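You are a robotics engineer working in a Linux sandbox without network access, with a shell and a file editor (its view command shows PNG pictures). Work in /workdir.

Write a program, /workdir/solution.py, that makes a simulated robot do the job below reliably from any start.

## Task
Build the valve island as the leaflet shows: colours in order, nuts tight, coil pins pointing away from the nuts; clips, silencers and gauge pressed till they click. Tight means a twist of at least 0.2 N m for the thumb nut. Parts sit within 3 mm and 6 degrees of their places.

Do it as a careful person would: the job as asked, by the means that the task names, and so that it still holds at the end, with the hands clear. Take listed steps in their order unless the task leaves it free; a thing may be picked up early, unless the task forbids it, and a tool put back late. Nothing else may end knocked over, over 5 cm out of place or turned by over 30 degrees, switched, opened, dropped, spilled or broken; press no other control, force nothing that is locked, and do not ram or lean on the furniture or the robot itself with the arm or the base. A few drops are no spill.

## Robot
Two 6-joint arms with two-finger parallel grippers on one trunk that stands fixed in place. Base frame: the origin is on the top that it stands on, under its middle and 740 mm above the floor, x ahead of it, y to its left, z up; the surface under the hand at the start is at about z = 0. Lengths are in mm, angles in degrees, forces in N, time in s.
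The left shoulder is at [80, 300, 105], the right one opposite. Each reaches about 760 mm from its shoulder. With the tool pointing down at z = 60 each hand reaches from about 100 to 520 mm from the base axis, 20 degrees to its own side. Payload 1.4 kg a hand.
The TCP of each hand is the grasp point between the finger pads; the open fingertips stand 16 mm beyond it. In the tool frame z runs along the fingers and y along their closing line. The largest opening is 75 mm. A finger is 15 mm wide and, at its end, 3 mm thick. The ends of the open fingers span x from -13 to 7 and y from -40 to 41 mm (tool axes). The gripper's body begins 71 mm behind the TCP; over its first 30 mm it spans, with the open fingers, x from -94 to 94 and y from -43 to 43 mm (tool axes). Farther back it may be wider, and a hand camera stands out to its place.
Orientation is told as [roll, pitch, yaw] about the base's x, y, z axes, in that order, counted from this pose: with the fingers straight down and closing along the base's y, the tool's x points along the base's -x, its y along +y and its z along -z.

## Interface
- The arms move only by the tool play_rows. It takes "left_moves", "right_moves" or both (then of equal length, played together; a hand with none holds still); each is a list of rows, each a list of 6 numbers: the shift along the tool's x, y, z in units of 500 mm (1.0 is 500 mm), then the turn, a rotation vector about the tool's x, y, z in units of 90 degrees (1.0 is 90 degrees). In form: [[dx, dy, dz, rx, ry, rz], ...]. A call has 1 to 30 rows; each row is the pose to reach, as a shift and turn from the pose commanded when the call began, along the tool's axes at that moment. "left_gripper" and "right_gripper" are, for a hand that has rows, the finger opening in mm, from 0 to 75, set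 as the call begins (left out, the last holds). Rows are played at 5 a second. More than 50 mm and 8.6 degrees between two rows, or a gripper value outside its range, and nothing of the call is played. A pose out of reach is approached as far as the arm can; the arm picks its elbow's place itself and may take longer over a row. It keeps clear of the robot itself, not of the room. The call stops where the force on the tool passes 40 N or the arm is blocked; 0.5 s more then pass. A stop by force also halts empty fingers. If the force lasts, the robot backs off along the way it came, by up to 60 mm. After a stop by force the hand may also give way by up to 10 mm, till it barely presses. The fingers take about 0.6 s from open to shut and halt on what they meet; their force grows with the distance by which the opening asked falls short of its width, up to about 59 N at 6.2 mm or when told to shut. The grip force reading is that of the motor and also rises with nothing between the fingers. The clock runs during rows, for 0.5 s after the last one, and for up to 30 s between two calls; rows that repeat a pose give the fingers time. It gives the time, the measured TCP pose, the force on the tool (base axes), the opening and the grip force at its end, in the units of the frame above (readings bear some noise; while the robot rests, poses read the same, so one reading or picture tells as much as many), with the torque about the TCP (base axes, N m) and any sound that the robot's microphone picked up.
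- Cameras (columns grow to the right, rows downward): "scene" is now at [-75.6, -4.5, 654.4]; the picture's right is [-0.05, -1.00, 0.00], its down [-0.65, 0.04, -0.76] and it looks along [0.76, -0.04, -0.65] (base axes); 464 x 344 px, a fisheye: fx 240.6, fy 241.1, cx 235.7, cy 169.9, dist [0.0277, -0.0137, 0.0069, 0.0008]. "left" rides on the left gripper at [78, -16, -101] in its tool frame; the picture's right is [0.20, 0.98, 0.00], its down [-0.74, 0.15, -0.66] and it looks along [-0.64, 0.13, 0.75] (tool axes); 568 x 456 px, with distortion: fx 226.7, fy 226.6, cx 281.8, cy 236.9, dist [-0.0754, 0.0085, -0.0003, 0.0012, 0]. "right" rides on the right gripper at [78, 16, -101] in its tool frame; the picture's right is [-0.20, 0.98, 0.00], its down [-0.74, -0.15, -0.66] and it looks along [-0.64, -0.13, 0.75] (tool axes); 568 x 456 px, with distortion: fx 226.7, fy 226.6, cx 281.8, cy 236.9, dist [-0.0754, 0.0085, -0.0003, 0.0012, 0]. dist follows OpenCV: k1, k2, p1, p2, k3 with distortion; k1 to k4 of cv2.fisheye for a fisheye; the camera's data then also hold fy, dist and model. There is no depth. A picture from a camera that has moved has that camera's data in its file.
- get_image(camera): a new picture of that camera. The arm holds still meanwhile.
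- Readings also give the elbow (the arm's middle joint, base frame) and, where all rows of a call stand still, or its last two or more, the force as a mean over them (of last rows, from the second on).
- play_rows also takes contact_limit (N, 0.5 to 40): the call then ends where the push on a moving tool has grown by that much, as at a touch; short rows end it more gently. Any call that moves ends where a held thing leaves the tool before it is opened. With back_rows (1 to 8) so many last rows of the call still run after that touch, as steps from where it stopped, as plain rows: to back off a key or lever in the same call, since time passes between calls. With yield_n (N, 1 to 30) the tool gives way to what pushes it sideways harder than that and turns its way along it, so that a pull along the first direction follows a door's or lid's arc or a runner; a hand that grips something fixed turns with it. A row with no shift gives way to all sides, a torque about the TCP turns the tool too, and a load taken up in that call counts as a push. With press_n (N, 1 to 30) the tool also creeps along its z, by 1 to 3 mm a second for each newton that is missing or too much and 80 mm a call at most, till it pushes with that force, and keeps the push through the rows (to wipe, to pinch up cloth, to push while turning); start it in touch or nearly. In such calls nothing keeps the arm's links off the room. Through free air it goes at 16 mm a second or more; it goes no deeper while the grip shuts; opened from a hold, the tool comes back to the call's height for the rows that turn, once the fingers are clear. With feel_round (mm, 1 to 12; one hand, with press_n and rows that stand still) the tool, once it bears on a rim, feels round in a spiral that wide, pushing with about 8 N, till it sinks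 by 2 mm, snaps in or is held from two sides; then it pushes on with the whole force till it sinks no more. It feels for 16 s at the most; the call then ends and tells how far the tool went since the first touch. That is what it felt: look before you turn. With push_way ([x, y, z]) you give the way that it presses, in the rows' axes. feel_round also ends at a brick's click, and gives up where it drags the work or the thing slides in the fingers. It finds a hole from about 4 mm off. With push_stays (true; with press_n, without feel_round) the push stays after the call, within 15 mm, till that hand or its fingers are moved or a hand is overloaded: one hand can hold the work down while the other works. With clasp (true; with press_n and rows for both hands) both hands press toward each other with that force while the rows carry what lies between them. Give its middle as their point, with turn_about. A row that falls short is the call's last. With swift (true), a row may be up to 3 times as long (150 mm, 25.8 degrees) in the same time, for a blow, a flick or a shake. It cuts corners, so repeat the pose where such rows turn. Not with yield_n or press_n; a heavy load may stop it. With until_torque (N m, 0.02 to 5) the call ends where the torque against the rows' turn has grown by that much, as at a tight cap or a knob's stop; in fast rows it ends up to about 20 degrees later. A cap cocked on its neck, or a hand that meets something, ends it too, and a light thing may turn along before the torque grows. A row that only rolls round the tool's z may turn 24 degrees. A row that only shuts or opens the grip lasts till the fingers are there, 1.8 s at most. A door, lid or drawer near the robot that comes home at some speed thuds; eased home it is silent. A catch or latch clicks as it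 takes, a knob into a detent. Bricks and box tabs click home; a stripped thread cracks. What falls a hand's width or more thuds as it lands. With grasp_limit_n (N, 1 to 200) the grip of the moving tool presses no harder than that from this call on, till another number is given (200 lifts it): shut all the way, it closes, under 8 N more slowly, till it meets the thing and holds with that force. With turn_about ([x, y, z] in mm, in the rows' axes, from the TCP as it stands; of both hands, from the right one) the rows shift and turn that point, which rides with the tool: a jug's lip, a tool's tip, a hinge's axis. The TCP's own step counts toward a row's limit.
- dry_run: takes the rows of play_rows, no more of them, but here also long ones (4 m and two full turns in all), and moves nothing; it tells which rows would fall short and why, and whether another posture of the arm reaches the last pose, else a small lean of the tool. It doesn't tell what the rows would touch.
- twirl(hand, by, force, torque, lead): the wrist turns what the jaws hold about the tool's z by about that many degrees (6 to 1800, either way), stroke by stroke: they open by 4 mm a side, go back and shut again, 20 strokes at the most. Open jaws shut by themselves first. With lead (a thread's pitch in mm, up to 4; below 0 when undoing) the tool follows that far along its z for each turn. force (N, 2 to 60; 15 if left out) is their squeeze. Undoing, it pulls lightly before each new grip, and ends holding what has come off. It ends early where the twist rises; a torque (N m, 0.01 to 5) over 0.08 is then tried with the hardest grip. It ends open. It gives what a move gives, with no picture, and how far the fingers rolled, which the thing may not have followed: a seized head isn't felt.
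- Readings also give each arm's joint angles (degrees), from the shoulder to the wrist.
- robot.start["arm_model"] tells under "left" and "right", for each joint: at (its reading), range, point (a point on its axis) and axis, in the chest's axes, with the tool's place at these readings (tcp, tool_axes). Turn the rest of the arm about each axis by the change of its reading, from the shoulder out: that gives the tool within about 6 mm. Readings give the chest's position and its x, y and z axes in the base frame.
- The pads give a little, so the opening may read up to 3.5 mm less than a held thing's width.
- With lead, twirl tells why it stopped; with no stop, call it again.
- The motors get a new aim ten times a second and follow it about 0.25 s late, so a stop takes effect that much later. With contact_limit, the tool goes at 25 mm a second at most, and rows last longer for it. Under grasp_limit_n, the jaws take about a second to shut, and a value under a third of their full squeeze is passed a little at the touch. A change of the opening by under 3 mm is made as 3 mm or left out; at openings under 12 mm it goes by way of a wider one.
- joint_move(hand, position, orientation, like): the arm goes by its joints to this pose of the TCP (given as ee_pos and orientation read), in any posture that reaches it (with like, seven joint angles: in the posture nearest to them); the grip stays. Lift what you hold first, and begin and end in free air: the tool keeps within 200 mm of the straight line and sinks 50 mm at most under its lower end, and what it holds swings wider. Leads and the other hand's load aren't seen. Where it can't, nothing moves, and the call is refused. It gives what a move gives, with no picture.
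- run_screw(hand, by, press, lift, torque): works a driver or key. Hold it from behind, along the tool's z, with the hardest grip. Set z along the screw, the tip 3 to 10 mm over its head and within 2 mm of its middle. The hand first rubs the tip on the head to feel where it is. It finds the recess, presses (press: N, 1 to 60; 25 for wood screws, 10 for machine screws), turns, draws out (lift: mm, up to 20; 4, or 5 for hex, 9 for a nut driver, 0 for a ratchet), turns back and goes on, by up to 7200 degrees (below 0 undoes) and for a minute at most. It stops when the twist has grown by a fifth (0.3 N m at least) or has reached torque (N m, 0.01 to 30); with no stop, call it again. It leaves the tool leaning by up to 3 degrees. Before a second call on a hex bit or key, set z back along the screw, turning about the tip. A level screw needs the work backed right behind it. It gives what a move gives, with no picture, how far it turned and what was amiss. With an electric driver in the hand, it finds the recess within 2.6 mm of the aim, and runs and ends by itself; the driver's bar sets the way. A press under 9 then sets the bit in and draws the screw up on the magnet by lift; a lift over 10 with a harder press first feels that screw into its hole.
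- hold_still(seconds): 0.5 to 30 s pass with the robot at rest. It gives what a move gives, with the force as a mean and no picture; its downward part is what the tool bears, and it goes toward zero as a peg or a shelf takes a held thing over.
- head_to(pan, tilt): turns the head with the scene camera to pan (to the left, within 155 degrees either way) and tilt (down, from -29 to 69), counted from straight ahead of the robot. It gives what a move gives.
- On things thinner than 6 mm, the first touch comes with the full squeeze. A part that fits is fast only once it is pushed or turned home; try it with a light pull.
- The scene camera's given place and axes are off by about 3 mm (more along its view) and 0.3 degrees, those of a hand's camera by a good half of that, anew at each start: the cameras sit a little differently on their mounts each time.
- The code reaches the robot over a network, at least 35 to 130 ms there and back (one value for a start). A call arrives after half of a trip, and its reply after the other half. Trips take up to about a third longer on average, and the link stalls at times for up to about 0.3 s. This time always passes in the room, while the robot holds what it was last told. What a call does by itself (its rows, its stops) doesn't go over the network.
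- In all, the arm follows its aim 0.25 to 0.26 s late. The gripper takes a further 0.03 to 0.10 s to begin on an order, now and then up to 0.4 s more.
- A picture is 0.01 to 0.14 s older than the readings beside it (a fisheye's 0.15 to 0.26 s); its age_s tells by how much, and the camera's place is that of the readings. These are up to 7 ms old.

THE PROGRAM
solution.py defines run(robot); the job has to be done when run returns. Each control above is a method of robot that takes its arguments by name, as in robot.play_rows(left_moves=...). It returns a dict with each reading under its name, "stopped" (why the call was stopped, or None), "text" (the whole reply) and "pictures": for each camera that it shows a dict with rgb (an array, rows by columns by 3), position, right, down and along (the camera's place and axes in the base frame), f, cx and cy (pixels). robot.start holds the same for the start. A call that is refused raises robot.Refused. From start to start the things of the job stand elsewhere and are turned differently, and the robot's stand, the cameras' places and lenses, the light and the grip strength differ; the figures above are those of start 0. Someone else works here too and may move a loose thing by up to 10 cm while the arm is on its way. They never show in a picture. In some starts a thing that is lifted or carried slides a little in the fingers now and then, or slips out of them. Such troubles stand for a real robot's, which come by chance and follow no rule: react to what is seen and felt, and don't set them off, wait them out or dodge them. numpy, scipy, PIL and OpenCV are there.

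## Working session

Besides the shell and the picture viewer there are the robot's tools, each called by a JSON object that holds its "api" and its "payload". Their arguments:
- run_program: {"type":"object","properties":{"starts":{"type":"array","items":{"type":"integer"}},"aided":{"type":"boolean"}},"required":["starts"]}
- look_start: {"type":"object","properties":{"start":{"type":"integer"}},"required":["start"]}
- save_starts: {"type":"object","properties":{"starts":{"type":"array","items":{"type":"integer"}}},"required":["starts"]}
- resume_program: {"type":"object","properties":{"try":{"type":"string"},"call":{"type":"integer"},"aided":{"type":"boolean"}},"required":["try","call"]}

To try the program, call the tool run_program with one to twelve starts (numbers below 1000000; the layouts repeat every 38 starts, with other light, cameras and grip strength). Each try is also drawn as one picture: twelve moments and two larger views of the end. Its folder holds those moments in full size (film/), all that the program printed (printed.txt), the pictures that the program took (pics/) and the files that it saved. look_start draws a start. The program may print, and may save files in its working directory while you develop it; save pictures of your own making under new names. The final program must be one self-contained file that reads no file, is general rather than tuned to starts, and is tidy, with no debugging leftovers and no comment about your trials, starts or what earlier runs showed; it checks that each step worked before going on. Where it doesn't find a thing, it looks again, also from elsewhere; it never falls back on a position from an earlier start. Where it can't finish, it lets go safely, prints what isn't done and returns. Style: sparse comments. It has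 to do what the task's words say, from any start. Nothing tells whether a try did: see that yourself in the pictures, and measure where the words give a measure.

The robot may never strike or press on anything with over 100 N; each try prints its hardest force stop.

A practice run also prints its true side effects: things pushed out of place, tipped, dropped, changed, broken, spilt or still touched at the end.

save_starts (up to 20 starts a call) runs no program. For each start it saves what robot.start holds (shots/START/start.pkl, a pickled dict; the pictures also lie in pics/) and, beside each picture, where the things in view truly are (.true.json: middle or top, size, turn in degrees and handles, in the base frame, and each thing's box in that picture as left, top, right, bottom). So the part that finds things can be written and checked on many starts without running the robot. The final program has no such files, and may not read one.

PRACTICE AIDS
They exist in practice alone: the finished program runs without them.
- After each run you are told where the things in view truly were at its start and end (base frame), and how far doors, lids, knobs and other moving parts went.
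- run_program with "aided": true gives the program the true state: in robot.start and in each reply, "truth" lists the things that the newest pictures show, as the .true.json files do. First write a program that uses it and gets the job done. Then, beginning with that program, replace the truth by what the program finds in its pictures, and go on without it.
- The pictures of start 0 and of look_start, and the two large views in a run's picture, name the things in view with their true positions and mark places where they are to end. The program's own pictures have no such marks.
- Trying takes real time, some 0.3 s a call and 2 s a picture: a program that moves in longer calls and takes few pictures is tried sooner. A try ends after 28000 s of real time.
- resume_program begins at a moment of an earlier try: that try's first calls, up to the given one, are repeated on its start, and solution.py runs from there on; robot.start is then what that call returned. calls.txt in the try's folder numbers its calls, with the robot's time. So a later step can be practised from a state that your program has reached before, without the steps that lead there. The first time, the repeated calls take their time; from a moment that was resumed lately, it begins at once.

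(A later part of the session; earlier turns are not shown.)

{"api": "run_program", "payload": {"starts": [200,201,202,203,204,205,206,207,208,209,210,211], "aided": false}}

```text
start 200: the program ran to its end; ended at 1708 s after 695 calls; force stops 0; side effects: none; picture: runs/018_start200/film.png
truly, at the start (base frame, mm): blue pilot valve middle [462.0, 192.0, 35.0], turned -55.0 degrees; black valve coil middle [221.0, 172.0, 15.0], turned 58.0 degrees; silver pilot valve middle [233.0, 255.0, 35.0], turned 117.0 degrees; green valve coil middle [323.0, -232.0, 15.0], turned -72.0 degrees; red pilot valve middle [61.0, 123.0, 35.0], turned -166.0 degrees; green valve coil middle [234.0, 59.0, 15.0], turned 117.0 degrees; silver pilot valve middle [445.0, 435.0, 35.0], turned 25.0 degrees; black valve coil middle [151.0, -5.0, 15.0], turned 96.0 degrees; thumb nut middle [328.0, 555.0, 9.0], turned 60.0 degrees; coil clip middle [193.0, -195.0, 7.0], turned -66.0 degrees; coil clip middle [256.0, -167.0, 7.0], turned -23.0 degrees; thumb nut middle [221.0, 353.0, 9.0], turned 98.0 degrees; coil clip middle [619.0, -340.0, 7.0], turned -144.0 degrees; thumb nut middle [369.0, 275.0, 9.0], turned 42.0 degrees; coil clip middle [159.0, -281.0, 7.0], turned -98.0 degrees; plug-in silencer middle [511.0, -190.0, 9.0], turned 54.0 degrees
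truly, at the end (base frame, mm): blue pilot valve middle [348.0, 175.0, 67.0], turned 0.0 degrees; black valve coil middle [377.0, 175.0, 77.0], turned 0.0 degrees; silver pilot valve middle [348.0, 13.0, 67.0], turned 0.0 degrees; green valve coil middle [377.0, 121.0, 77.0], turned 0.0 degrees; red pilot valve middle [348.0, 67.0, 67.0], turned 0.0 degrees; green valve coil middle [377.0, 67.0, 77.0], turned 0.0 degrees; silver pilot valve middle [348.0, 121.0, 67.0], turned 0.0 degrees; black valve coil middle [376.0, 13.0, 77.0], turned 0.0 degrees; thumb nut middle [324.0, 13.0, 71.0], turned -56.0 degrees; coil clip middle [370.0, 121.0, 99.0], turned 4.0 degrees; thumb nut middle [324.0, 175.0, 71.0], turned -43.0 degrees; coil clip middle [370.0, 175.0, 99.0], turned 37.0 degrees; thumb nut middle [324.0, 121.0, 71.0], turned 22.0 degrees; coil clip middle [370.0, 67.0, 99.0], turned -91.0 degrees; thumb nut middle [324.0, 67.0, 71.0], turned 20.0 degrees; coil clip middle [370.0, 13.0, 99.0], turned 112.0 degrees
done 19 troubles 0 calls 696 real 3552 cpu 242

start 201: the program ran to its end; ended at 4648 s after 1804 calls; force stops 0; side effects: none; picture: runs/018_start201/film.png
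truly, at the start (base frame, mm): blue pilot valve middle [448.0, -153.0, 35.0], turned -61.0 degrees; black valve coil middle [146.0, -472.0, 15.0], turned -168.0 degrees; silver pilot valve middle [213.0, -146.0, 35.0], turned -31.0 degrees; red pilot valve middle [214.0, 113.0, 35.0], turned 32.0 degrees; green valve coil middle [370.0, -488.0, 15.0], turned -87.0 degrees; silver pilot valve middle [389.0, 33.0, 35.0], turned 74.0 degrees; black valve coil middle [193.0, -279.0, 15.0], turned 28.0 degrees; thumb nut middle [463.0, 132.0, 9.0], turned 110.0 degrees; coil clip middle [241.0, -569.0, 7.0], turned 2.0 degrees; thumb nut middle [486.0, 0.0, 9.0], turned -91.0 degrees; coil clip middle [644.0, -526.0, 7.0], turned 25.0 degrees; thumb nut middle [242.0, 222.0, 9.0], turned -62.0 degrees; coil clip middle [543.0, -508.0, 7.0], turned -108.0 degrees; thumb nut middle [155.0, -75.0, 9.0], turned -68.0 degrees; coil clip middle [303.0, -564.0, 7.0], turned 101.0 degrees; plug-in silencer middle [196.0, -387.0, 9.0], turned 135.0 degrees
truly, at the end (base frame, mm): blue pilot valve middle [348.0, -125.0, 67.0], turned 0.0 degrees; black valve coil middle [377.0, -125.0, 77.0], turned 0.0 degrees; silver pilot valve middle [348.0, -179.0, 67.0], turned 0.0 degrees; green valve coil middle [377.0, -233.0, 77.0], turned 0.0 degrees; red pilot valve middle [348.0, -233.0, 67.0], turned 0.0 degrees; green valve coil middle [377.0, -179.0, 77.0], turned 0.0 degrees; silver pilot valve middle [348.0, -287.0, 67.0], turned 0.0 degrees; black valve coil middle [377.0, -287.0, 77.0], turned 0.0 degrees; thumb nut middle [324.0, -233.0, 71.0], turned -40.0 degrees; coil clip middle [370.0, -125.0, 99.0], turned 59.0 degrees; thumb nut middle [324.0, -287.0, 71.0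], turned 160.0 degrees; coil clip middle [370.0, -287.0, 99.0], turned 30.0 degrees; thumb nut middle [324.0, -179.0, 71.0], turned 114.0 degrees; coil clip middle [370.0, -233.0, 99.0], turned -78.0 degrees; thumb nut middle [324.0, -125.0, 71.0], turned -156.0 degrees; coil clip middle [370.0, -179.0, 99.0], turned 142.0 degrees
Stopped: no silencer could be picked up. Not done: silencer in port 2, gauge in port 3.
done 17 troubles 9 calls 1805 real 8498 cpu 1759

start 202: the program ran to its end; ended at 2061 s after 856 calls; force stops 0; side effects: none; picture: runs/018_start202/film.png
truly, at the start (base frame, mm): blue pilot valve middle [171.0, -217.0, 35.0], turned 133.0 degrees; black valve coil middle [191.0, -442.0, 15.0], turned -168.0 degrees; silver pilot valve middle [286.0, 303.0, 35.0], turned -164.0 degrees; green valve coil middle [118.0, -531.0, 15.0], turned 101.0 degrees; red pilot valve middle [48.0, -112.0, 35.0], turned 85.0 degrees; green valve coil middle [428.0, -309.0, 15.0], turned -42.0 degrees; silver pilot valve middle [411.0, 97.0, 35.0], turned 11.0 degrees; black valve coil middle [165.0, -660.0, 15.0], turned 159.0 degrees; thumb nut middle [224.0, 222.0, 9.0], turned 39.0 degrees; coil clip middle [133.0, -387.0, 7.0], turned 152.0 degrees; thumb nut middle [236.0, 54.0, 9.0], turned -19.0 degrees; coil clip middle [467.0, -600.0, 7.0], turned -98.0 degrees; thumb nut middle [336.0, 124.0, 9.0], turned -78.0 degrees; coil clip middle [207.0, -348.0, 7.0], turned -63.0 degrees; thumb nut middle [324.0, 26.0, 9.0], turned -157.0 degrees; coil clip middle [4.0, -355.0, 7.0], turned -169.0 degrees
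truly, at the end (base frame, mm): blue pilot valve middle [298.0, -75.0, 67.0], turned 0.0 degrees; black valve coil middle [327.0, -75.0, 77.0], turned 0.0 degrees; silver pilot valve middle [298.0, -237.0, 67.0], turned 0.0 degrees; green valve coil middle [327.0, -183.0, 77.0], turned 0.0 degrees; red pilot valve middle [298.0, -183.0, 67.0], turned 0.0 degrees; green valve coil middle [327.0, -129.0, 77.0], turned 0.0 degrees; silver pilot valve middle [298.0, -129.0, 67.0], turned 0.0 degrees; black valve coil middle [326.0, -237.0, 77.0], turned 0.0 degrees; thumb nut middle [274.0, -237.0, 71.0], turned -143.0 degrees; coil clip middle [320.0, -183.0, 99.0], turned -97.0 degrees; thumb nut middle [274.0, -75.0, 71.0], turned 153.0 degrees; coil clip middle [320.0, -129.0, 99.0], turned -57.0 degrees; thumb nut middle [274.0, -183.0, 71.0], turned 149.0 degrees; coil clip middle [320.0, -75.0, 99.0], turned 4.0 degrees; thumb nut middle [274.0, -129.0, 71.0], turned 29.0 degrees; coil clip middle [4.0, -355.0, 7.0], turned -169.0 degrees
Stopped: a pose is out of reach. Not done: clip on station 4, silencer in port 1, silencer in port 2, gauge in port 3.
done 15 troubles 9 calls 857 real 4115 cpu 304

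start 203: the program ran to its end; ended at 1857 s after 758 calls; force stops 0; side effects: none; picture: runs/018_start203/film.png
truly, at the start (base frame, mm): blue pilot valve middle [341.0, 87.0, 35.0], turned 60.0 degrees; black valve coil middle [185.0, -208.0, 15.0], turned 63.0 degrees; silver pilot valve middle [476.0, -111.0, 35.0], turned 103.0 degrees; green valve coil middle [246.0, -302.0, 15.0], turned -114.0 degrees; red pilot valve middle [142.0, 156.0, 35.0], turned -56.0 degrees; green valve coil middle [623.0, -517.0, 15.0], turned -175.0 degrees; silver pilot valve middle [509.0, 39.0, 35.0], turned -43.0 degrees; black valve coil middle [487.0, -390.0, 15.0], turned 81.0 degrees; thumb nut middle [388.0, -15.0, 9.0], turned -51.0 degrees; coil clip middle [214.0, -564.0, 7.0], turned 69.0 degrees; thumb nut middle [226.0, 64.0, 9.0], turned 55.0 degrees; coil clip middle [124.0, -432.0, 7.0], turned -24.0 degrees; thumb nut middle [443.0, 131.0, 9.0], turned 114.0 degrees; thumb nut middle [267.0, 151.0, 9.0], turned -132.0 degrees; coil clip middle [413.0, -480.0, 7.0], turned 73.0 degrees; plug-in silencer middle [397.0, -581.0, 9.0], turned -146.0 degrees
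truly, at the end (base frame, mm): blue pilot valve middle [348.0, -125.0, 67.0], turned 0.0 degrees; black valve coil middle [376.0, -288.0, 77.0], turned 0.0 degrees; silver pilot valve middle [347.0, -179.0, 67.0], turned 0.0 degrees; green valve coil middle [376.0, -180.0, 77.0], turned 0.0 degrees; red pilot valve middle [347.0, -233.0, 67.0], turned 0.0 degrees; green valve coil middle [376.0, -233.0, 77.0], turned 0.0 degrees; silver pilot valve middle [347.0, -287.0, 67.0], turned 0.0 degrees; black valve coil middle [377.0, -126.0, 77.0], turned -1.0 degrees; thumb nut middle [323.0, -179.0, 71.0], turned -20.0 degrees; coil clip middle [370.0, -125.0, 99.0], turned 134.0 degrees; thumb nut middle [324.0, -125.0, 71.0], turned 55.0 degrees; thumb nut middle [322.0, -287.0, 71.0], turned -32.0 degrees; coil clip middle [369.0, -180.0, 99.0], turned -80.0 degrees; thumb nut middle [323.0, -233.0, 71.0], turned 18.0 degrees; coil clip middle [369.0, -233.0, 99.0], turned 90.0 degrees; plug-in silencer middle [374.0, -332.0, 58.0], turned -175.0 degrees
done 19 troubles 0 calls 759 real 4071 cpu 235

start 204: the program ran to its end; ended at 2046 s after 817 calls; force stops 0; side effects: none; picture: runs/018_start204/film.png
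truly, at the start (base frame, mm): blue pilot valve middle [455.0, 63.0, 35.0], turned -41.0 degrees; black valve coil middle [295.0, -349.0, 15.0], turned -83.0 degrees; silver pilot valve middle [338.0, 291.0, 35.0], turned -95.0 degrees; green valve coil middle [192.0, 30.0, 15.0], turned 117.0 degrees; red pilot valve middle [176.0, 207.0, 35.0], turned -154.0 degrees; green valve coil middle [292.0, -158.0, 15.0], turned 173.0 degrees; silver pilot valve middle [445.0, 400.0, 35.0], turned 153.0 degrees; black valve coil middle [125.0, -202.0, 15.0], turned -144.0 degrees; thumb nut middle [309.0, 425.0, 9.0], turned 103.0 degrees; thumb nut middle [470.0, 132.0, 9.0], turned 170.0 degrees; coil clip middle [76.0, 9.0, 7.0], turned -159.0 degrees; coil clip middle [175.0, -313.0, 7.0], turned -170.0 degrees; thumb nut middle [572.0, 307.0, 9.0], turned 32.0 degrees; coil clip middle [379.0, -283.0, 7.0], turned -80.0 degrees; plug-in silencer middle [284.0, -231.0, 9.0], turned -78.0 degrees; plug-in silencer middle [389.0, -159.0, 9.0], turned -126.0 degrees
truly, at the end (base frame, mm): blue pilot valve middle [348.0, 175.0, 67.0], turned 0.0 degrees; black valve coil middle [377.0, 175.0, 77.0], turned 0.0 degrees; silver pilot valve middle [348.0, 121.0, 67.0], turned 0.0 degrees; green valve coil middle [377.0, 121.0, 77.0], turned 0.0 degrees; red pilot valve middle [348.0, 67.0, 67.0], turned 0.0 degrees; green valve coil middle [377.0, 67.0, 77.0], turned 0.0 degrees; silver pilot valve middle [348.0, 13.0, 67.0], turned -1.0 degrees; black valve coil middle [377.0, 13.0, 77.0], turned 0.0 degrees; thumb nut middle [324.0, 121.0, 71.0], turned 60.0 degrees; coil clip middle [370.0, 175.0, 99.0], turned -117.0 degrees; thumb nut middle [324.0, 175.0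, 71.0], turned 77.0 degrees; coil clip middle [76.0, 9.0, 7.0], turned -159.0 degrees; thumb nut middle [324.0, 13.0, 71.0], turned 123.0 degrees; coil clip middle [175.0, -313.0, 7.0], turned -170.0 degrees; thumb nut middle [324.0, 67.0, 71.0], turned -26.0 degrees; coil clip middle [370.0, 121.0, 99.0], turned -17.0 degrees
Stopped: the right arm fell short. Not done: clip on station 3, clip on station 4, silencer in port 1, silencer in port 2, gauge in port 3.
done 14 troubles 12 calls 818 real 4319 cpu 423

start 205: the program ran to its end; ended at 2163 s after 869 calls; force stops 0; side effects: none; picture: runs/018_start205/film.png
truly, at the start (base frame, mm): blue pilot valve middle [351.0, 96.0, 35.0], turned 15.0 degrees; black valve coil middle [217.0, -612.0, 15.0], turned -163.0 degrees; silver pilot valve middle [203.0, -219.0, 35.0], turned 106.0 degrees; green valve coil middle [159.0, -393.0, 15.0], turned 134.0 degrees; red pilot valve middle [150.0, -63.0, 35.0], turned 18.0 degrees; green valve coil middle [252.0, -325.0, 15.0], turned -172.0 degrees; silver pilot valve middle [590.0, 38.0, 35.0], turned -27.0 degrees; black valve coil middle [451.0, -315.0, 15.0], turned 160.0 degrees; thumb nut middle [240.0, 29.0, 9.0], turned -138.0 degrees; thumb nut middle [166.0, 49.0, 9.0], turned 121.0 degrees; coil clip middle [255.0, -396.0, 7.0], turned 91.0 degrees; thumb nut middle [481.0, -63.0, 9.0], turned 70.0 degrees; coil clip middle [127.0, -616.0, 7.0], turned -23.0 degrees; thumb nut middle [422.0, -77.0, 9.0], turned 86.0 degrees; coil clip middle [498.0, -654.0, 7.0], turned 85.0 degrees; plug-in silencer middle [478.0, -131.0, 9.0], turned -134.0 degrees
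truly, at the end (base frame, mm): blue pilot valve middle [348.0, -126.0, 67.0], turned -1.0 degrees; black valve coil middle [375.0, -287.0, 77.0], turned 0.0 degrees; silver pilot valve middle [347.0, -179.0, 67.0], turned -1.0 degrees; green valve coil middle [376.0, -180.0, 77.0], turned 0.0 degrees; red pilot valve middle [346.0, -234.0, 67.0], turned -1.0 degrees; green valve coil middle [375.0, -234.0, 77.0], turned -1.0 degrees; silver pilot valve middle [345.0, -287.0, 67.0], turned -1.0 degrees; black valve coil middle [377.0, -126.0, 77.0], turned -1.0 degrees; thumb nut middle [321.0, -287.0, 71.0], turned -125.0 degrees; coil clip middle [368.0, -234.0, 99.0], turned 69.0 degrees; thumb nut middle [324.0, -125.0, 71.0], turned -81.0 degrees; coil clip middle [369.0, -180.0, 99.0], turned 144.0 degrees; thumb nut middle [322.0, -233.0, 71.0], turned -100.0 degrees; coil clip middle [370.0, -126.0, 99.0], turned 46.0 degrees; thumb nut middle [323.0, -179.0, 71.0], turned -24.0 degrees; plug-in silencer middle [317.0, -332.0, 58.0], turned -162.0 degrees
done 19 troubles 2 calls 870 real 4638 cpu 376

start 206: the program ran to its end; ended at 1734 s after 732 calls; force stops 0; side effects: none; picture: runs/018_start206/film.png
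truly, at the start (base frame, mm): blue pilot valve middle [99.0, 484.0, 35.0], turned -134.0 degrees; black valve coil middle [130.0, 101.0, 15.0], turned 44.0 degrees; silver pilot valve middle [359.0, 563.0, 35.0], turned -22.0 degrees; green valve coil middle [170.0, -129.0, 15.0], turned 46.0 degrees; red pilot valve middle [441.0, 492.0, 35.0], turned 6.0 degrees; green valve coil middle [239.0, 33.0, 15.0], turned 40.0 degrees; silver pilot valve middle [399.0, 377.0, 35.0], turned -35.0 degrees; black valve coil middle [267.0, -227.0, 15.0], turned -6.0 degrees; thumb nut middle [207.0, 179.0, 9.0], turned 97.0 degrees; coil clip middle [165.0, -268.0, 7.0], turned -152.0 degrees; thumb nut middle [170.0, 558.0, 9.0], turned -9.0 degrees; coil clip middle [304.0, -72.0, 7.0], turned 149.0 degrees; thumb nut middle [180.0, 245.0, 9.0], turned -78.0 degrees; coil clip middle [436.0, 57.0, 7.0], turned 57.0 degrees; thumb nut middle [311.0, 411.0, 9.0], turned -27.0 degrees; plug-in silencer middle [235.0, -136.0, 9.0], turned -119.0 degrees
truly, at the end (base frame, mm): blue pilot valve middle [348.0, 275.0, 67.0], turned 0.0 degrees; black valve coil middle [377.0, 275.0, 77.0], turned 0.0 degrees; silver pilot valve middle [348.0, 113.0, 67.0], turned 0.0 degrees; green valve coil middle [376.0, 167.0, 77.0], turned 0.0 degrees; red pilot valve middle [348.0, 167.0, 67.0], turned 0.0 degrees; green valve coil middle [377.0, 221.0, 77.0], turned 0.0 degrees; silver pilot valve middle [348.0, 221.0, 67.0], turned 0.0 degrees; black valve coil middle [377.0, 114.0, 77.0], turned 0.0 degrees; thumb nut middle [324.0, 167.0, 71.0], turned 66.0 degrees; coil clip middle [370.0, 113.0, 99.0], turned 47.0 degrees; thumb nut middle [324.0, 221.0, 71.0], turned -105.0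 degrees; coil clip middle [370.0, 221.0, 99.0], turned -161.0 degrees; thumb nut middle [324.0, 113.0, 71.0], turned -119.0 degrees; coil clip middle [370.0, 167.0, 99.0], turned 69.0 degrees; thumb nut middle [324.0, 275.0, 71.0], turned -81.0 degrees; coil clip middle [370.0, 275.0, 99.0], turned -51.0 degrees
done 19 troubles 0 calls 733 real 3667 cpu 216

start 207: the program ran to its end; ended at 1963 s after 801 calls; force stops 0; side effects: none; picture: runs/018_start207/film.png
truly, at the start (base frame, mm): blue pilot valve middle [409.0, 304.0, 35.0], turned 150.0 degrees; black valve coil middle [230.0, -64.0, 15.0], turned 136.0 degrees; silver pilot valve middle [479.0, 17.0, 35.0], turned 116.0 degrees; green valve coil middle [249.0, -319.0, 15.0], turned 54.0 degrees; red pilot valve middle [189.0, 131.0, 35.0], turned -174.0 degrees; green valve coil middle [332.0, -158.0, 15.0], turned 173.0 degrees; silver pilot valve middle [452.0, 151.0, 35.0], turned 118.0 degrees; black valve coil middle [120.0, -16.0, 15.0], turned 116.0 degrees; thumb nut middle [255.0, 250.0, 9.0], turned -57.0 degrees; coil clip middle [179.0, -192.0, 7.0], turned -81.0 degrees; thumb nut middle [265.0, 389.0, 9.0], turned 86.0 degrees; coil clip middle [390.0, -214.0, 7.0], turned -6.0 degrees; thumb nut middle [178.0, 225.0, 9.0], turned -10.0 degrees; coil clip middle [300.0, -261.0, 7.0], turned 163.0 degrees; plug-in silencer middle [257.0, -6.0, 9.0], turned 73.0 degrees; plug-in silencer middle [584.0, -237.0, 9.0], turned -25.0 degrees
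truly, at the end (base frame, mm): blue pilot valve middle [348.0, 175.0, 67.0], turned 0.0 degrees; black valve coil middle [376.0, 13.0, 77.0], turned 0.0 degrees; silver pilot valve middle [348.0, 121.0, 67.0], turned 0.0 degrees; green valve coil middle [377.0, 121.0, 77.0], turned 0.0 degrees; red pilot valve middle [348.0, 67.0, 67.0], turned 0.0 degrees; green valve coil middle [377.0, 67.0, 77.0], turned -1.0 degrees; silver pilot valve middle [348.0, 13.0, 67.0], turned 0.0 degrees; black valve coil middle [377.0, 175.0, 77.0], turned 0.0 degrees; thumb nut middle [324.0, 121.0, 71.0], turned -117.0 degrees; thumb nut middle [324.0, 175.0, 71.0], turned 40.0 degrees; coil clip middle [370.0, 121.0, 99.0], turned 30.0 degrees; thumb nut middle [324.0, 13.0, 71.0], turned -11.0 degrees; coil clip middle [370.0, 13.0, 99.0], turned 12.0 degrees; thumb nut middle [324.0, 67.0, 71.0], turned -50.0 degrees; plug-in silencer middle [320.0, -32.0, 58.0], turned -150.0 degrees; plug-in silencer middle [376.0, -32.0, 58.0], turned -148.0 degrees
done 19 troubles 1 calls 802 real 4281 cpu 339

start 208: the program ran to its end; ended at 1889 s after 808 calls; force stops 0; side effects: none; picture: runs/018_start208/film.png
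truly, at the start (base frame, mm): blue pilot valve middle [226.0, -82.0, 35.0], turned 143.0 degrees; black valve coil middle [115.0, -492.0, 15.0], turned -67.0 degrees; silver pilot valve middle [347.0, -4.0, 35.0], turned -77.0 degrees; green valve coil middle [284.0, -680.0, 15.0], turned -76.0 degrees; red pilot valve middle [466.0, -220.0, 35.0], turned -151.0 degrees; green valve coil middle [193.0, -183.0, 15.0], turned 174.0 degrees; silver pilot valve middle [151.0, 138.0, 35.0], turned 126.0 degrees; black valve coil middle [209.0, -276.0, 15.0], turned 31.0 degrees; thumb nut middle [357.0, 100.0, 9.0], turned -34.0 degrees; coil clip middle [328.0, -468.0, 7.0], turned 18.0 degrees; thumb nut middle [469.0, -142.0, 9.0], turned 46.0 degrees; coil clip middle [133.0, -316.0, 7.0], turned -54.0 degrees; thumb nut middle [293.0, 55.0, 9.0], turned -85.0 degrees; coil clip middle [214.0, -466.0, 7.0], turned 140.0 degrees; thumb nut middle [249.0, 101.0, 9.0], turned 104.0 degrees; coil clip middle [240.0, -398.0, 7.0], turned -7.0 degrees
truly, at the end (base frame, mm): blue pilot valve middle [347.0, -125.0, 67.0], turned 0.0 degrees; black valve coil middle [376.0, -126.0, 77.0], turned -1.0 degrees; silver pilot valve middle [346.0, -287.0, 67.0], turned 0.0 degrees; green valve coil middle [376.0, -233.0, 77.0], turned 0.0 degrees; red pilot valve middle [347.0, -233.0, 67.0], turned 0.0 degrees; green valve coil middle [376.0, -179.0, 77.0], turned 0.0 degrees; silver pilot valve middle [347.0, -179.0, 67.0], turned -1.0 degrees; black valve coil middle [375.0, -287.0, 77.0], turned 0.0 degrees; thumb nut middle [322.0, -287.0, 71.0], turned 140.0 degrees; coil clip middle [369.0, -125.0, 99.0], turned 51.0 degrees; thumb nut middle [323.0, -179.0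, 71.0], turned 103.0 degrees; coil clip middle [368.0, -287.0, 99.0], turned -94.0 degrees; thumb nut middle [324.0, -125.0, 71.0], turned 93.0 degrees; thumb nut middle [323.0, -233.0, 71.0], turned -89.0 degrees; plug-in silencer middle [374.0, -332.0, 58.0], turned 180.0 degrees; plug-in silencer middle [318.0, -332.0, 58.0], turned -139.0 degrees
done 19 troubles 0 calls 809 real 4030 cpu 231

start 209: the program ran to its end; ended at 1992 s after 874 calls; force stops 0; side effects: none; picture: runs/018_start209/film.png
truly, at the start (base frame, mm): blue pilot valve middle [120.0, -159.0, 35.0], turned -34.0 degrees; black valve coil middle [276.0, -445.0, 15.0], turned 14.0 degrees; silver pilot valve middle [186.0, -302.0, 35.0], turned -57.0 degrees; green valve coil middle [405.0, -644.0, 15.0], turned -72.0 degrees; red pilot valve middle [549.0, -19.0, 35.0], turned 130.0 degrees; green valve coil middle [361.0, -451.0, 15.0], turned -76.0 degrees; silver pilot valve middle [239.0, 111.0, 35.0], turned 161.0 degrees; black valve coil middle [394.0, -550.0, 15.0], turned -33.0 degrees; thumb nut middle [345.0, -25.0, 9.0], turned 116.0 degrees; thumb nut middle [460.0, 229.0, 9.0], turned -173.0 degrees; coil clip middle [460.0, -327.0, 7.0], turned 8.0 degrees; thumb nut middle [90.0, -9.0, 9.0], turned 149.0 degrees; coil clip middle [223.0, -518.0, 7.0], turned -157.0 degrees; thumb nut middle [232.0, -73.0, 9.0], turned -99.0 degrees; coil clip middle [608.0, -585.0, 7.0], turned -17.0 degrees; plug-in silencer middle [304.0, -519.0, 9.0], turned -108.0 degrees
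truly, at the end (base frame, mm): blue pilot valve middle [347.0, -125.0, 67.0], turned -1.0 degrees; black valve coil middle [376.0, -126.0, 77.0], turned -1.0 degrees; silver pilot valve middle [345.0, -287.0, 67.0], turned -1.0 degrees; green valve coil middle [375.0, -234.0, 77.0], turned 0.0 degrees; red pilot valve middle [346.0, -233.0, 67.0], turned -1.0 degrees; green valve coil middle [376.0, -180.0, 77.0], turned -1.0 degrees; silver pilot valve middle [347.0, -179.0, 67.0], turned -1.0 degrees; black valve coil middle [375.0, -287.0, 77.0], turned -1.0 degrees; thumb nut middle [323.0, -179.0, 71.0], turned -45.0 degrees; coil clip middle [368.0, -234.0, 99.0], turned 159.0 degrees; thumb nut middle [322.0, -233.0, 71.0], turned 44.0 degrees; coil clip middle [369.0, -180.0, 99.0], turned -19.0 degrees; thumb nut middle [321.0, -287.0, 71.0], turned -175.0 degrees; coil clip middle [369.0, -126.0, 99.0], turned -97.0 degrees; thumb nut middle [324.0, -125.0, 71.0], turned -175.0 degrees; plug-in silencer middle [317.0, -332.0, 58.0], turned -178.0 degrees
done 19 troubles 2 calls 875 real 4470 cpu 268

start 210: the program ran to its end; ended at 2091 s after 749 calls; force stops 0; side effects: none; picture: runs/018_start210/film.png
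truly, at the start (base frame, mm): blue pilot valve middle [467.0, 337.0, 35.0], turned 134.0 degrees; black valve coil middle [443.0, 184.0, 15.0], turned 42.0 degrees; silver pilot valve middle [128.0, 78.0, 35.0], turned -122.0 degrees; green valve coil middle [247.0, 214.0, 15.0], turned -156.0 degrees; red pilot valve middle [394.0, 389.0, 35.0], turned 87.0 degrees; green valve coil middle [610.0, -122.0, 15.0], turned -42.0 degrees; silver pilot valve middle [485.0, 435.0, 35.0], turned 14.0 degrees; black valve coil middle [102.0, -159.0, 15.0], turned -143.0 degrees; thumb nut middle [131.0, 159.0, 9.0], turned 28.0 degrees; coil clip middle [272.0, -158.0, 7.0], turned -18.0 degrees; thumb nut middle [295.0, 515.0, 9.0], turned 87.0 degrees; coil clip middle [256.0, 28.0, 7.0], turned -159.0 degrees; thumb nut middle [303.0, 355.0, 9.0], turned -42.0 degrees; coil clip middle [302.0, -68.0, 7.0], turned 171.0 degrees; thumb nut middle [289.0, 414.0, 9.0], turned -3.0 degrees; coil clip middle [175.0, -23.0, 7.0], turned 101.0 degrees
truly, at the end (base frame, mm): blue pilot valve middle [348.0, 275.0, 67.0], turned 0.0 degrees; black valve coil middle [377.0, 114.0, 77.0], turned 0.0 degrees; silver pilot valve middle [348.0, 113.0, 67.0], turned 0.0 degrees; green valve coil middle [377.0, 221.0, 77.0], turned 0.0 degrees; red pilot valve middle [348.0, 167.0, 67.0], turned 0.0 degrees; green valve coil middle [377.0, 167.0, 77.0], turned 0.0 degrees; silver pilot valve middle [348.0, 221.0, 67.0], turned 0.0 degrees; black valve coil middle [377.0, 275.0, 77.0], turned -1.0 degrees; thumb nut middle [324.0, 113.0, 71.0], turned 38.0 degrees; coil clip middle [370.0, 113.0, 99.0], turned 46.0 degrees; thumb nut middle [324.0, 167.0, 71.0], turned 14.0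 degrees; coil clip middle [370.0, 275.0, 99.0], turned -102.0 degrees; thumb nut middle [324.0, 275.0, 71.0], turned -82.0 degrees; coil clip middle [370.0, 167.0, 99.0], turned -130.0 degrees; thumb nut middle [324.0, 221.0, 71.0], turned -61.0 degrees; coil clip middle [370.0, 221.0, 99.0], turned 170.0 degrees
Stopped: the right hand gets no view. Not done: silencer in port 2, gauge in port 3.
done 17 troubles 9 calls 750 real 4441 cpu 493

start 211: the program ran to its end; ended at 2258 s after 945 calls; force stops 1, the hardest at 40 N; side effects: none; picture: runs/018_start211/film.png
truly, at the start (base frame, mm): blue pilot valve middle [338.0, 305.0, 35.0], turned 166.0 degrees; black valve coil middle [231.0, -293.0, 15.0], turned 76.0 degrees; silver pilot valve middle [113.0, -153.0, 35.0], turned 126.0 degrees; red pilot valve middle [467.0, 226.0, 35.0], turned 29.0 degrees; green valve coil middle [230.0, -165.0, 15.0], turned 16.0 degrees; silver pilot valve middle [284.0, 171.0, 35.0], turned -23.0 degrees; black valve coil middle [456.0, -219.0, 15.0], turned -13.0 degrees; thumb nut middle [184.0, 171.0, 9.0], turned -10.0 degrees; coil clip middle [507.0, -489.0, 7.0], turned -89.0 degrees; thumb nut middle [230.0, 285.0, 9.0], turned -179.0 degrees; coil clip middle [285.0, -591.0, 7.0], turned 164.0 degrees; thumb nut middle [429.0, 109.0, 9.0], turned -120.0 degrees; coil clip middle [634.0, -421.0, 7.0], turned 128.0 degrees; thumb nut middle [253.0, 60.0, 9.0], turned -56.0 degrees; coil clip middle [388.0, -350.0, 7.0], turned 171.0 degrees; plug-in silencer middle [442.0, -57.0, 9.0], turned 126.0 degrees
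truly, at the end (base frame, mm): blue pilot valve middle [347.0, -25.0, 67.0], turned 1.0 degrees; black valve coil middle [376.0, -25.0, 77.0], turned 0.0 degrees; silver pilot valve middle [348.0, -187.0, 67.0], turned 0.0 degrees; green valve coil middle [376.0, -133.0, 77.0], turned 1.0 degrees; red pilot valve middle [347.0, -133.0, 67.0], turned 1.0 degrees; green valve coil middle [376.0, -79.0, 77.0], turned 1.0 degrees; silver pilot valve middle [347.0, -79.0, 67.0], turned 0.0 degrees; black valve coil middle [377.0, -187.0, 77.0], turned 0.0 degrees; thumb nut middle [323.0, -25.0, 71.0], turned 163.0 degrees; coil clip middle [370.0, -187.0, 99.0], turned -100.0 degrees; thumb nut middle [323.0, -133.0, 71.0], turned -10.0 degrees; coil clip middle [369.0, -79.0, 99.0], turned -138.0 degrees; thumb nut middle [323.0, -79.0, 71.0], turned 116.0 degrees; thumb nut middle [324.0, -187.0, 71.0], turned 120.0 degrees; coil clip middle [369.0, -25.0, 99.0], turned 171.0 degrees; plug-in silencer middle [320.0, -232.0, 58.0], turned -131.0 degrees
done 19 troubles 3 calls 946 real 4649 cpu 347
```

```bash
cd /workdir && for s in 201 202; do echo "=== $s"; n=$(grep -n "DONE" runs/018_start$s/trace.txt | tail -1 | cut -d: -f1); tail -n +$n runs/018_start$s/trace.txt | cut -c1-170 | head -48; done
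```

```text
=== 201
1683 #732 DONE silencer in port 1 cpu 195
1683 #732 == 17 silencer in port 2
1691 #734  inspect right silencer [483.8 -288.3] ['gauge r0 0.88']
1697 #736  inspect right silencer [623.9 -631.6] ['silencer r0 0.77']
1700 #738  inspect right silencer [626.6 -635.7] ['silencer r0 0.64']
1704 #740  inspect right silencer [621.9 -631.2] ['silencer r0 0.76']
1704 #740  +shove right
1728 #748  inspect right silencer [593.3 -582.5] []
1731 #750  inspect right silencer [679.0 -561.2] ['silencer r0 0.76']
1734 #752  inspect right silencer [685.3 -564.6] ['silencer r0 0.64']
1737 #754  inspect right silencer [679.7 -557.6] ['silencer r0 0.68']
1737 #754  +shove right
1763 #763  inspect right silencer [675.3 -591.3] ['silencer r0 0.74']
1763 #763  +shove right
1786 #771  inspect right silencer [691.3 -547.6] ['silencer r0 0.60']
1786 #771  +shove right
1807 #778 TROUBLE no silencer could be picked up fetch
1807 #778  +recover 
1811 #779  +relocate 
1813 #782  +look_on silencer
1824 #785  on 0.84 None
1834 #787  on 0.82 None
1834 #787   fallen silencer r1 0.38 [393.5 -311.5 83.5] up [0.5 0.5 0.7]
1845 #789   fallen silencer None
1845 #789   fallen silencer None
1845 #789  inspect right silencer [393.5 -311.5] []
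1861 #791  inspect right silencer [687.9 -588.3] ['silencer r0 0.65']
1861 #791  +shove right
1873 #795  jump right
1891 #803  inspect right silencer [673.9 -530.5] ['silencer r0 0.68']
1891 #803  +shove right
1915 #811  inspect right silencer [697.2 -510.5] ['silencer r0 0.74']
1915 #811  +shove right
1942 #820  inspect right silencer [691.2 -507.5] ['silencer r0 0.71']
1942 #820  +shove right
1966 #829  inspect right silencer [707.6 -499.0] ['silencer r0 0.34']
1969 #831  inspect right silencer [708.8 -515.3] ['silencer r0 0.67']
1969 #831  +shove right
1995 #840  inspect right silencer [701.9 -485.0] ['silencer r0 0.30']
1998 #842  inspect right silencer [713.0 -499.9] []
1998 #842  +search silencer
2015 #852   fallen silencer None
2015 #852   fallen silencer None
2015 #852  inspect right silencer [477.7 -295.3] ['gauge r0 0.89']
2015 #852 TROUBLE no silencer could be picked up fetch
2015 #852  +recover 
2030 #853  +relocate 
2033 #856  +look_on silencer
=== 202
1568 #658 DONE clip on station 3 cpu 163
1568 #658 == 15 clip on station 4
1581 #662  inspect right clip [6.8 -359.0] []
1581 #662  +search clip
1598 #672  inspect right clip [2.4 -355.5] ['clip r0 0.87']
1607 #675  inspect right clip [4.9 -360.1] ['clip r0 0.70']
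1611 #677  inspect right clip [5.3 -359.8] []
1611 #677  +search clip
1627 #687  inspect right clip [2.0 -355.4] ['clip r0 0.84']
1627 #687  +shove right
1643 #693   > right hand : row 2 (row 2: the arm would meet the robot's body; short by 3.0 mm 
1643 #693 TROUBLE the right arm fell short heed<play<follow<shove
1643 #693  +recover 
1647 #695  jump right
1651 #696  +relocate 
1653 #699  +look_on clip
1662 #701  on 0.81 None
1665 #703  on 0.76 None
1665 #703   fallen clip None
1677 #705  inspect right clip [4.9 -358.5] ['clip r0 0.87']
1677 #705  +shove right
1684 #707  inspect right clip [4.9 -357.4] ['clip r0 0.45']
1707 #715  grasp FAIL right lean 34 w 54.0 20 54 ROUGH fit 0.93 [1.5 0.4 0.2] off 
1715 #719  inspect right clip [5.6 -357.4] []
1715 #719  +search clip
1732 #729  inspect right clip [2.3 -355.5] ['clip r0 0.82']
1746 #734   > right hand : row 5 (row 5: the arm would meet the robot's body; short by 7.0 mm 
1749 #736  grasp FAIL right lean 24 w 54.0 20 54 ROUGH fit 0.87 [0.1 1.6 0.1] off 
1752 #737   > right hand : row 6 (row 6: joint 1 at its end (1 is at the shoulder); short by 1
1752 #737 TROUBLE the right arm fell short heed<play<follow<travel<look_at<inspect
1752 #737  +recover 
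1753 #738  jump right
1757 #739  +relocate 
1759 #742  +look_on clip
1767 #744  on 0.81 None
1770 #746  on 0.76 None
1770 #746   fallen clip None
1783 #749  inspect right clip [5.5 -357.2] []
1783 #749  +search clip
1800 #759  inspect right clip [2.3 -355.4] ['clip r0 0.91']
1800 #759 TROUBLE no free way for the right arm route<route<travel<grasp
1800 #759  +recover 
1806 #760  +relocate 
1808 #763  +look_on clip
1816 #765  on 0.80 None
1819 #767  on 0.76 None
1819 #767   fallen clip None
1819 #767 TROUBLE no free way for the right arm route<route<travel<grasp
```

```bash
cd /workdir && for s in 204 210; do echo "=== $s"; n=$(grep -n "DONE" runs/018_start$s/trace.txt | tail -1 | cut -d: -f1); tail -n +$n runs/018_start$s/trace.txt | cut -c1-170 | head -70; done
```

```text
=== 204
1794 #732 DONE clip on station 2 cpu 342
1794 #732 == 14 clip on station 3
1811 #735  inspect left clip [73.9 4.0] ['clip r0 0.77']
1817 #737   > left hand : row 5 (row 5: the arm would meet the robot's body; short by 7.0 mm a
1817 #737 TROUBLE the left arm fell short heed<play<follow<travel<grasp
1817 #737  +recover 
1819 #739  jump left
1826 #740  +relocate 
1828 #743  +look_on clip
1837 #745  on 0.79 None
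1840 #747  on 0.75 None
1840 #747   fallen clip None
1849 #748   > stopped in row 16 (left hand): the arm was blocked (arm near the robot's body); 
1849 #748 TROUBLE stopped in row 16 (left hand): the arm was blocked (arm near heed<play<follow<travel<grasp
1849 #748  +recover 
1850 #750  jump left
1858 #752  +relocate 
1860 #755  +look_on clip
1868 #757  on 0.79 None
1871 #759  on 0.75 None
1871 #759   fallen clip None
1882 #761  jump right
1888 #763  inspect right clip [71.2 6.8] ['clip r0 0.70']
1892 #764   > right hand : row 4 (row 4: the arm would meet the robot's body; short by 10.0 mm
1892 #764 TROUBLE the right arm fell short heed<play<follow<travel<grasp
1892 #764  +recover 
1894 #766  jump right
1900 #767  +relocate 
1902 #770  +look_on clip
1909 #772  on 0.79 None
1913 #774  on 0.75 None
1913 #774   fallen clip None
1925 #775   > right hand : row 30 (row 30: the arm would meet the robot's body; short by 22.0 
1925 #775 TROUBLE the right arm fell short heed<play<follow<travel<grasp
1925 #775  +recover 
1930 #777   > right hand : row 1 (row 1: the arm would meet the robot's body; short by 31.0 mm
1930 #777 TROUBLE the right arm fell short heed<play<follow<travel<make_room<recover
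1930 #777  +recover 
1932 #779  jump right
1938 #780  +relocate 
1940 #783  +look_on clip
1948 #785  on 0.80 None
1952 #787  on 0.76 None
1952 #787   fallen clip None
1963 #789   > left hand : row 22 (row 22: the arm would meet the robot's body; short by 9.0 mm
1963 #789 TROUBLE the left arm fell short heed<play<follow<travel<grasp
1963 #789  +recover 
1965 #791  jump left
1969 #792  +relocate 
1971 #795  +look_on clip
1980 #797  on 0.79 None
1984 #799  on 0.75 None
1984 #799   fallen clip None
1996 #801   > left hand : row 14 (row 14: the arm would meet the robot's body; short by 8.0 mm
1996 #801 TROUBLE the left arm fell short heed<play<follow<travel<grasp
1996 #801  +recover 
1998 #803  jump left
2004 #804  +relocate 
2007 #807  +look_on clip
2016 #809  on 0.79 None
2019 #811  on 0.75 None
2019 #811   fallen clip None
2032 #813   > right hand : row 2 (row 2: the arm would meet the robot's body; short by 13.0 mm
2032 #813 TROUBLE the right arm fell short heed<play<follow<travel<grasp
2032 #813 TROUBLE the right arm fell short mount
2040 #816  jump right
=== 210
1561 #610 DONE silencer in port 1 cpu 219
1561 #610 == 17 silencer in port 2
1572 #613  inspect right silencer [466.3 -214.3] []
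1588 #615  inspect right silencer [483.3 -142.9] ['silencer r0 0.53']
1614 #622  grasp FAIL right lean -10 w 74.9 47.0 75 ROUGH fit 0.79 [1.5 -1.0 -0.4] off 
1623 #624  inspect right silencer [484.4 -135.3] ['silencer r0 0.46']
1649 #631  grasp FAIL right lean -10 w 74.9 47.0 75 ROUGH fit 0.77 [1.3 -1.1 -1.8] off 
1658 #633  inspect right silencer [484.4 -135.3] ['silencer r0 0.49']
1685 #640  grasp FAIL right lean -25 w 74.9 47.0 75 ROUGH fit 0.53 [-0.3 -0.6 2.2] off 
1707 #644  inspect left silencer [27.5 193.2] ['silencer r0 0.36']
1731 #647  inspect left silencer [41.7 193.0] []
1745 #651  inspect right silencer [481.5 -137.7] []
1745 #651  +search silencer
1759 #661  inspect left silencer [115.9 599.3] []
1759 #661  +search silencer
1775 #671  inspect left silencer [113.4 593.6] []
1787 #674  inspect right silencer [11.6 -55.8] []
1787 #674 TROUBLE the right hand gets no view look_at<inspect
1787 #674  +recover 
1793 #675  +relocate 
1796 #678  +look_on silencer
1806 #680  on 0.81 None
1810 #682  on 0.82 None
1810 #682   fallen silencer r0 0.40 [320.1 151.2 68.7] up [-0.6 -0.1 0.8]
1817 #684   fallen silencer None
1817 #684   fallen silencer None
1817 #684  inspect left silencer [320.1 151.2] []
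1832 #685 TROUBLE the right hand gets no view look_at<inspect
1832 #685  +recover 
1832 #685  +relocate 
1834 #688  +look_on silencer
1845 #690  on 0.80 None
1849 #692  on 0.82 None
1849 #692   fallen silencer r0 0.43 [317.9 152.3 68.7] up [-0.5 0.1 0.9]
1857 #694   fallen silencer None
1857 #694   fallen silencer None
1857 #694  inspect left silencer [317.9 152.3] []
1872 #695 TROUBLE the right hand gets no view look_at<inspect
1872 #695  +recover 
1872 #695  +relocate 
1874 #698  +look_on silencer
1884 #700  on 0.79 None
1888 #702  on 0.82 None
1888 #702   fallen silencer r1 0.32 [319.6 152.5 79.4] up [0.6 0.0 0.8]
1899 #704   fallen silencer None
1899 #704   fallen silencer r1 0.28 [321.5 89.4 85.6] up [0.0 -0.0 1.0]
1899 #704  inspect left silencer [319.6 152.5] []
1912 #706   fallen silencer None
1912 #706   fallen silencer None
1912 #706  inspect left silencer [321.5 89.4] []
1925 #707 TROUBLE the right hand gets no view look_at<inspect
1925 #707  +recover 
1925 #707  +relocate 
1928 #710  +look_on silencer
1936 #712  on 0.80 None
1939 #714  on 0.81 None
1939 #714   fallen silencer r1 0.34 [320.0 151.9 76.5] up [0.6 0.1 0.8]
1949 #716   fallen silencer None
1949 #716   fallen silencer None
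1949 #716  inspect left silencer [320.0 151.9] []
1960 #717 TROUBLE the right hand gets no view look_at<inspect
1960 #717  +recover 
1960 #717  +relocate 
1963 #720  +look_on silencer
1971 #722  on 0.80 None
1975 #724  on 0.82 None
1975 #724   fallen silencer r1 0.34 [319.9 152.9 81.2] up [0.5 0.0 0.9]
1986 #726   fallen silencer None
1986 #726   fallen silencer r1 0.31 [320.3 89.6 86.4] up [0.0 -0.0 1.0]
1986 #726  inspect left silencer [319.9 152.9] []
```

```bash
cd /workdir && for s in 201 202 204 205 207 209 210 211; do echo "=== $s"; grep -E "TROUBLE|ODD|CRASH|FAIL|shove|set_aside|search" runs/018_start$s/trace.txt | cut -c1-130 | head -8; done
```

```text
=== 201
1235 #497  +search green coil
1704 #740  +shove right
1737 #754  +shove right
1763 #763  +shove right
1786 #771  +shove right
1807 #778 TROUBLE no silencer could be picked up fetch
1861 #791  +shove right
1891 #803  +shove right
=== 202
1294 #519  grasp FAIL right lean -10 w 49.7 28.0 50.0  fit 0.01 [-0.0 -1.2 -0.0] off 
1581 #662  +search clip
1611 #677  +search clip
1627 #687  +shove right
1643 #693 TROUBLE the right arm fell short heed<play<follow<shove
1677 #705  +shove right
1707 #715  grasp FAIL right lean 34 w 54.0 20 54 ROUGH fit 0.93 [1.5 0.4 0.2] off 
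1715 #719  +search clip
=== 204
272 #122 TROUBLE stopped in row 10 (left hand): the held thing left the tool; heed<play<follow<travel<lay_down
544 #219 TROUBLE stopped in row 4 (left hand): the held thing left the tool;  heed<play<follow<rise<pick<take<fetch
987 #407  +search thumb nut
1546 #632 TROUBLE no free way for the right arm route<route<travel<grasp
1602 #644  grasp FAIL right lean 40 w 49.7 28.0 50.0  fit 0.31 [3.1 -4.5 -0.4] off 
1817 #737 TROUBLE the left arm fell short heed<play<follow<travel<grasp
1849 #748 TROUBLE stopped in row 16 (left hand): the arm was blocked (arm near heed<play<follow<travel<grasp
1892 #764 TROUBLE the right arm fell short heed<play<follow<travel<grasp
=== 205
931 #350  +search thumb nut
980 #367  +search thumb nut
1193 #443  grasp FAIL right lean 0 w 49.8 28.0 50.0  fit 0.00 [0.0 0.0 0.0] off 
1226 #454 TROUBLE stopped in row 30 (right hand): the held thing left the tool heed<play<follow<travel<lay_down
1482 #551 TROUBLE stopped in row 4 (right hand): the held thing left the tool; heed<play<follow<rise<pick<take<fetch
1844 #712  +search clip
=== 207
109 #34  +set_aside silver valve
1884 #775 TROUBLE the manifold is not where it was follow_island<find_on
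=== 209
1466 #611 TROUBLE the clip on station 3 is not in its place fit
1505 #632  +search clip
1828 #793 TROUBLE the silencer in port 2 does not go in enter
=== 210
1614 #622  grasp FAIL right lean -10 w 74.9 47.0 75 ROUGH fit 0.79 [1.5 -1.0 -0.4] off 
1649 #631  grasp FAIL right lean -10 w 74.9 47.0 75 ROUGH fit 0.77 [1.3 -1.1 -1.8] off 
1685 #640  grasp FAIL right lean -25 w 74.9 47.0 75 ROUGH fit 0.53 [-0.3 -0.6 2.2] off 
1745 #651  +search silencer
1759 #661  +search silencer
1787 #674 TROUBLE the right hand gets no view look_at<inspect
1832 #685 TROUBLE the right hand gets no view look_at<inspect
1872 #695 TROUBLE the right hand gets no view look_at<inspect
=== 211
101 #33  +set_aside silver valve
169 #57 TROUBLE stopped in row 4 (right hand): the held thing left the tool; heed<play<follow<rise<pick<take<fetch
756 #304  grasp FAIL left lean -10 w 47.7 26 48  fit 0.02 [1.1 -1.7 0.1] off 
1216 #472  +search thumb nut
1240 #482  +search thumb nut
1567 #624  grasp FAIL right lean -35 w 66.4 44.2 66.2  fit 0.10 [1.2 0.1 0.4] off 
1598 #637 TROUBLE stopped in row 6 (right hand): the held thing left the tool; heed<play<follow<travel<lay_down
1650 #653  grasp FAIL right lean -15 w 50.4 28.0 50.0  fit 0.28 [0.3 -3.5 2.2] off 
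```

```bash
cd /workdir && grep -H "real" runs/0{10,11,12,13,14,15,16}*/printed.txt | cut -c1-120 | awk 'NR%3==0' | head -20; cat an46.py sh.py; python sh.py runs/018_start210 613 624 | cut -c1-220
```

```text
runs/011_start0/printed.txt:done 13 troubles 9 calls 1113 real 5694 cpu 387
runs/011_start7/printed.txt:done 5 troubles 15 calls 690 real 3314 cpu 240
runs/013_start2/printed.txt:done 3 troubles 9 calls 14500 real 9020 cpu 759
runs/013_start6/printed.txt:done 19 troubles 4 calls 1460 real 4447 cpu 384
runs/016_start12/printed.txt:done 2 troubles 9 calls 498 real 3041 cpu 410
runs/016_start23/printed.txt:done 2 troubles 7 calls 333 real 2337 cpu 438
runs/016_start8/printed.txt:done 1 troubles 10 calls 182 real 1376 cpu 249
from an31 import *
ims=[]
want=set(map(int,sys.argv[2:]))
for i,v,o,screens,snap,n,k in views('runs/'+sys.argv[1]):
    if i in want:
        im=draw(v,screens[2:-1],1,crop=False); cv2.putText(im,str(i),(5,20),0,.7,(255,0,0),2); ims.append(im)
save('a',grid(ims,3))
from an25 import *
def show(run,idx):
    log,notes=getlog(run)
    C={i:(h,c,q) for i,h,c,q,o,a in commands(log)}
    for i in idx:
        n,k,o=log[i]
        if n in('play_rows','joint_move') and 'refused' not in o:
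            h='left' if 'left_moves' in k or k.get('hand')=='left' else 'right'
            print(i,n[:4],h[0],len(k.get(h+'_moves',[])),' '.join(f'{a[-7:]}={b:.0f}' for a,b in k.items() if 'moves' not in a and a not in('position','orientation','like','hand')),o['time'],np.array(o[h+'_ee_pos']),np.array(o[h+'_orientation']).round(0),'w',o[h+'_width'],'gf',o[h+'_gripper_force'],'F',np.array(o[h+'_force']).round(0),'tq',o[h+'_wrist_torque'][2],(C[i][2]-C[i][1][-1]).round(1) if i in C else '',o['stopped'] or '')
        else: print(i,n,[(t['centre'],t['tilt']) for t in o.get('truth',[]) if WANT and WANT in t['name']])
WANT=None
if __name__=='__main__':
    WANT=sys.argv[4] if len(sys.argv)>4 else None
    show(sys.argv[1],range(int(sys.argv[2]),int(sys.argv[3])+1))
613 get_image []
614 play r 14  1588.2 [ 417.2 -136.5  104.6] [-0. -8.  5.] w 74.9 gf 0.1 F [12.  4.  4.] tq 0.1 [-0.4  1.7 -0.6  1.1  1.3  1.6] 
615 get_image []
616 play r 13  1602.8 [ 485.8 -126.2   61.4] [ 0. -9.  5.] w 74.9 gf 0.1 F [-0.  0.  0.] tq -0.03 [-0.  -0.1  0.6 -0.2 -0.1  0.2] 
617 get_image []
618 play r 15  1606.6 [ 485.  -125.2   35.4] [ 1. -9.  4.] w 74.9 gf 0.1 F [-3. -2.  3.] tq 0.05 [-0.  -1.1 -0.3  1.4  0.5  0.1] 
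619 play r 9  1609.1 [ 484.9 -124.8   35.1] [ 1. -9.  5.] w 74.9 gf 0.0 F [-4. -3.  3.] tq 0.05 [-0.  -1.6 -0.7  1.9  1.   0.2] 
620 play r 9  1611.6 [ 484.7 -124.9   34.9] [ 1. -8.  4.] w 74.9 gf 0.1 F [-2. -1.  7.] tq 0.08 [-0.1 -2.  -1.2  2.5  1.4  0.2] 
621 play r 3 limit_n=200 gripper=75 1612.9 [ 484.6 -124.8   35.1] [ 1. -9.  4.] w 74.9 gf 0.1 F [3. 1. 4.] tq 0.01 [-0.  -1.4 -0.7  1.2  1.1  0.2] 
622 play r 4  1614.4 [ 485.8 -124.6   68.6] [ 1. -9.  4.] w 74.9 gf 0.0 F [-12.  -5.  -4.] tq 0.04 [-0.1 -1.1  1.9 -2.1  0.1  0.1] 
623 play r 5  1623.9 [ 420.5 -102.5  102.9] [ -1.  -8. -17.] w 74.9 gf 0.1 F [11.  5.  3.] tq 0.08 [-0.2  1.8 -0.7 -1.4  1.2  1.4] 
624 get_image []
```

```bash
cd /workdir && python an46.py 018_start210 613 615 619 624 628 651
```

```text
(no output)
```

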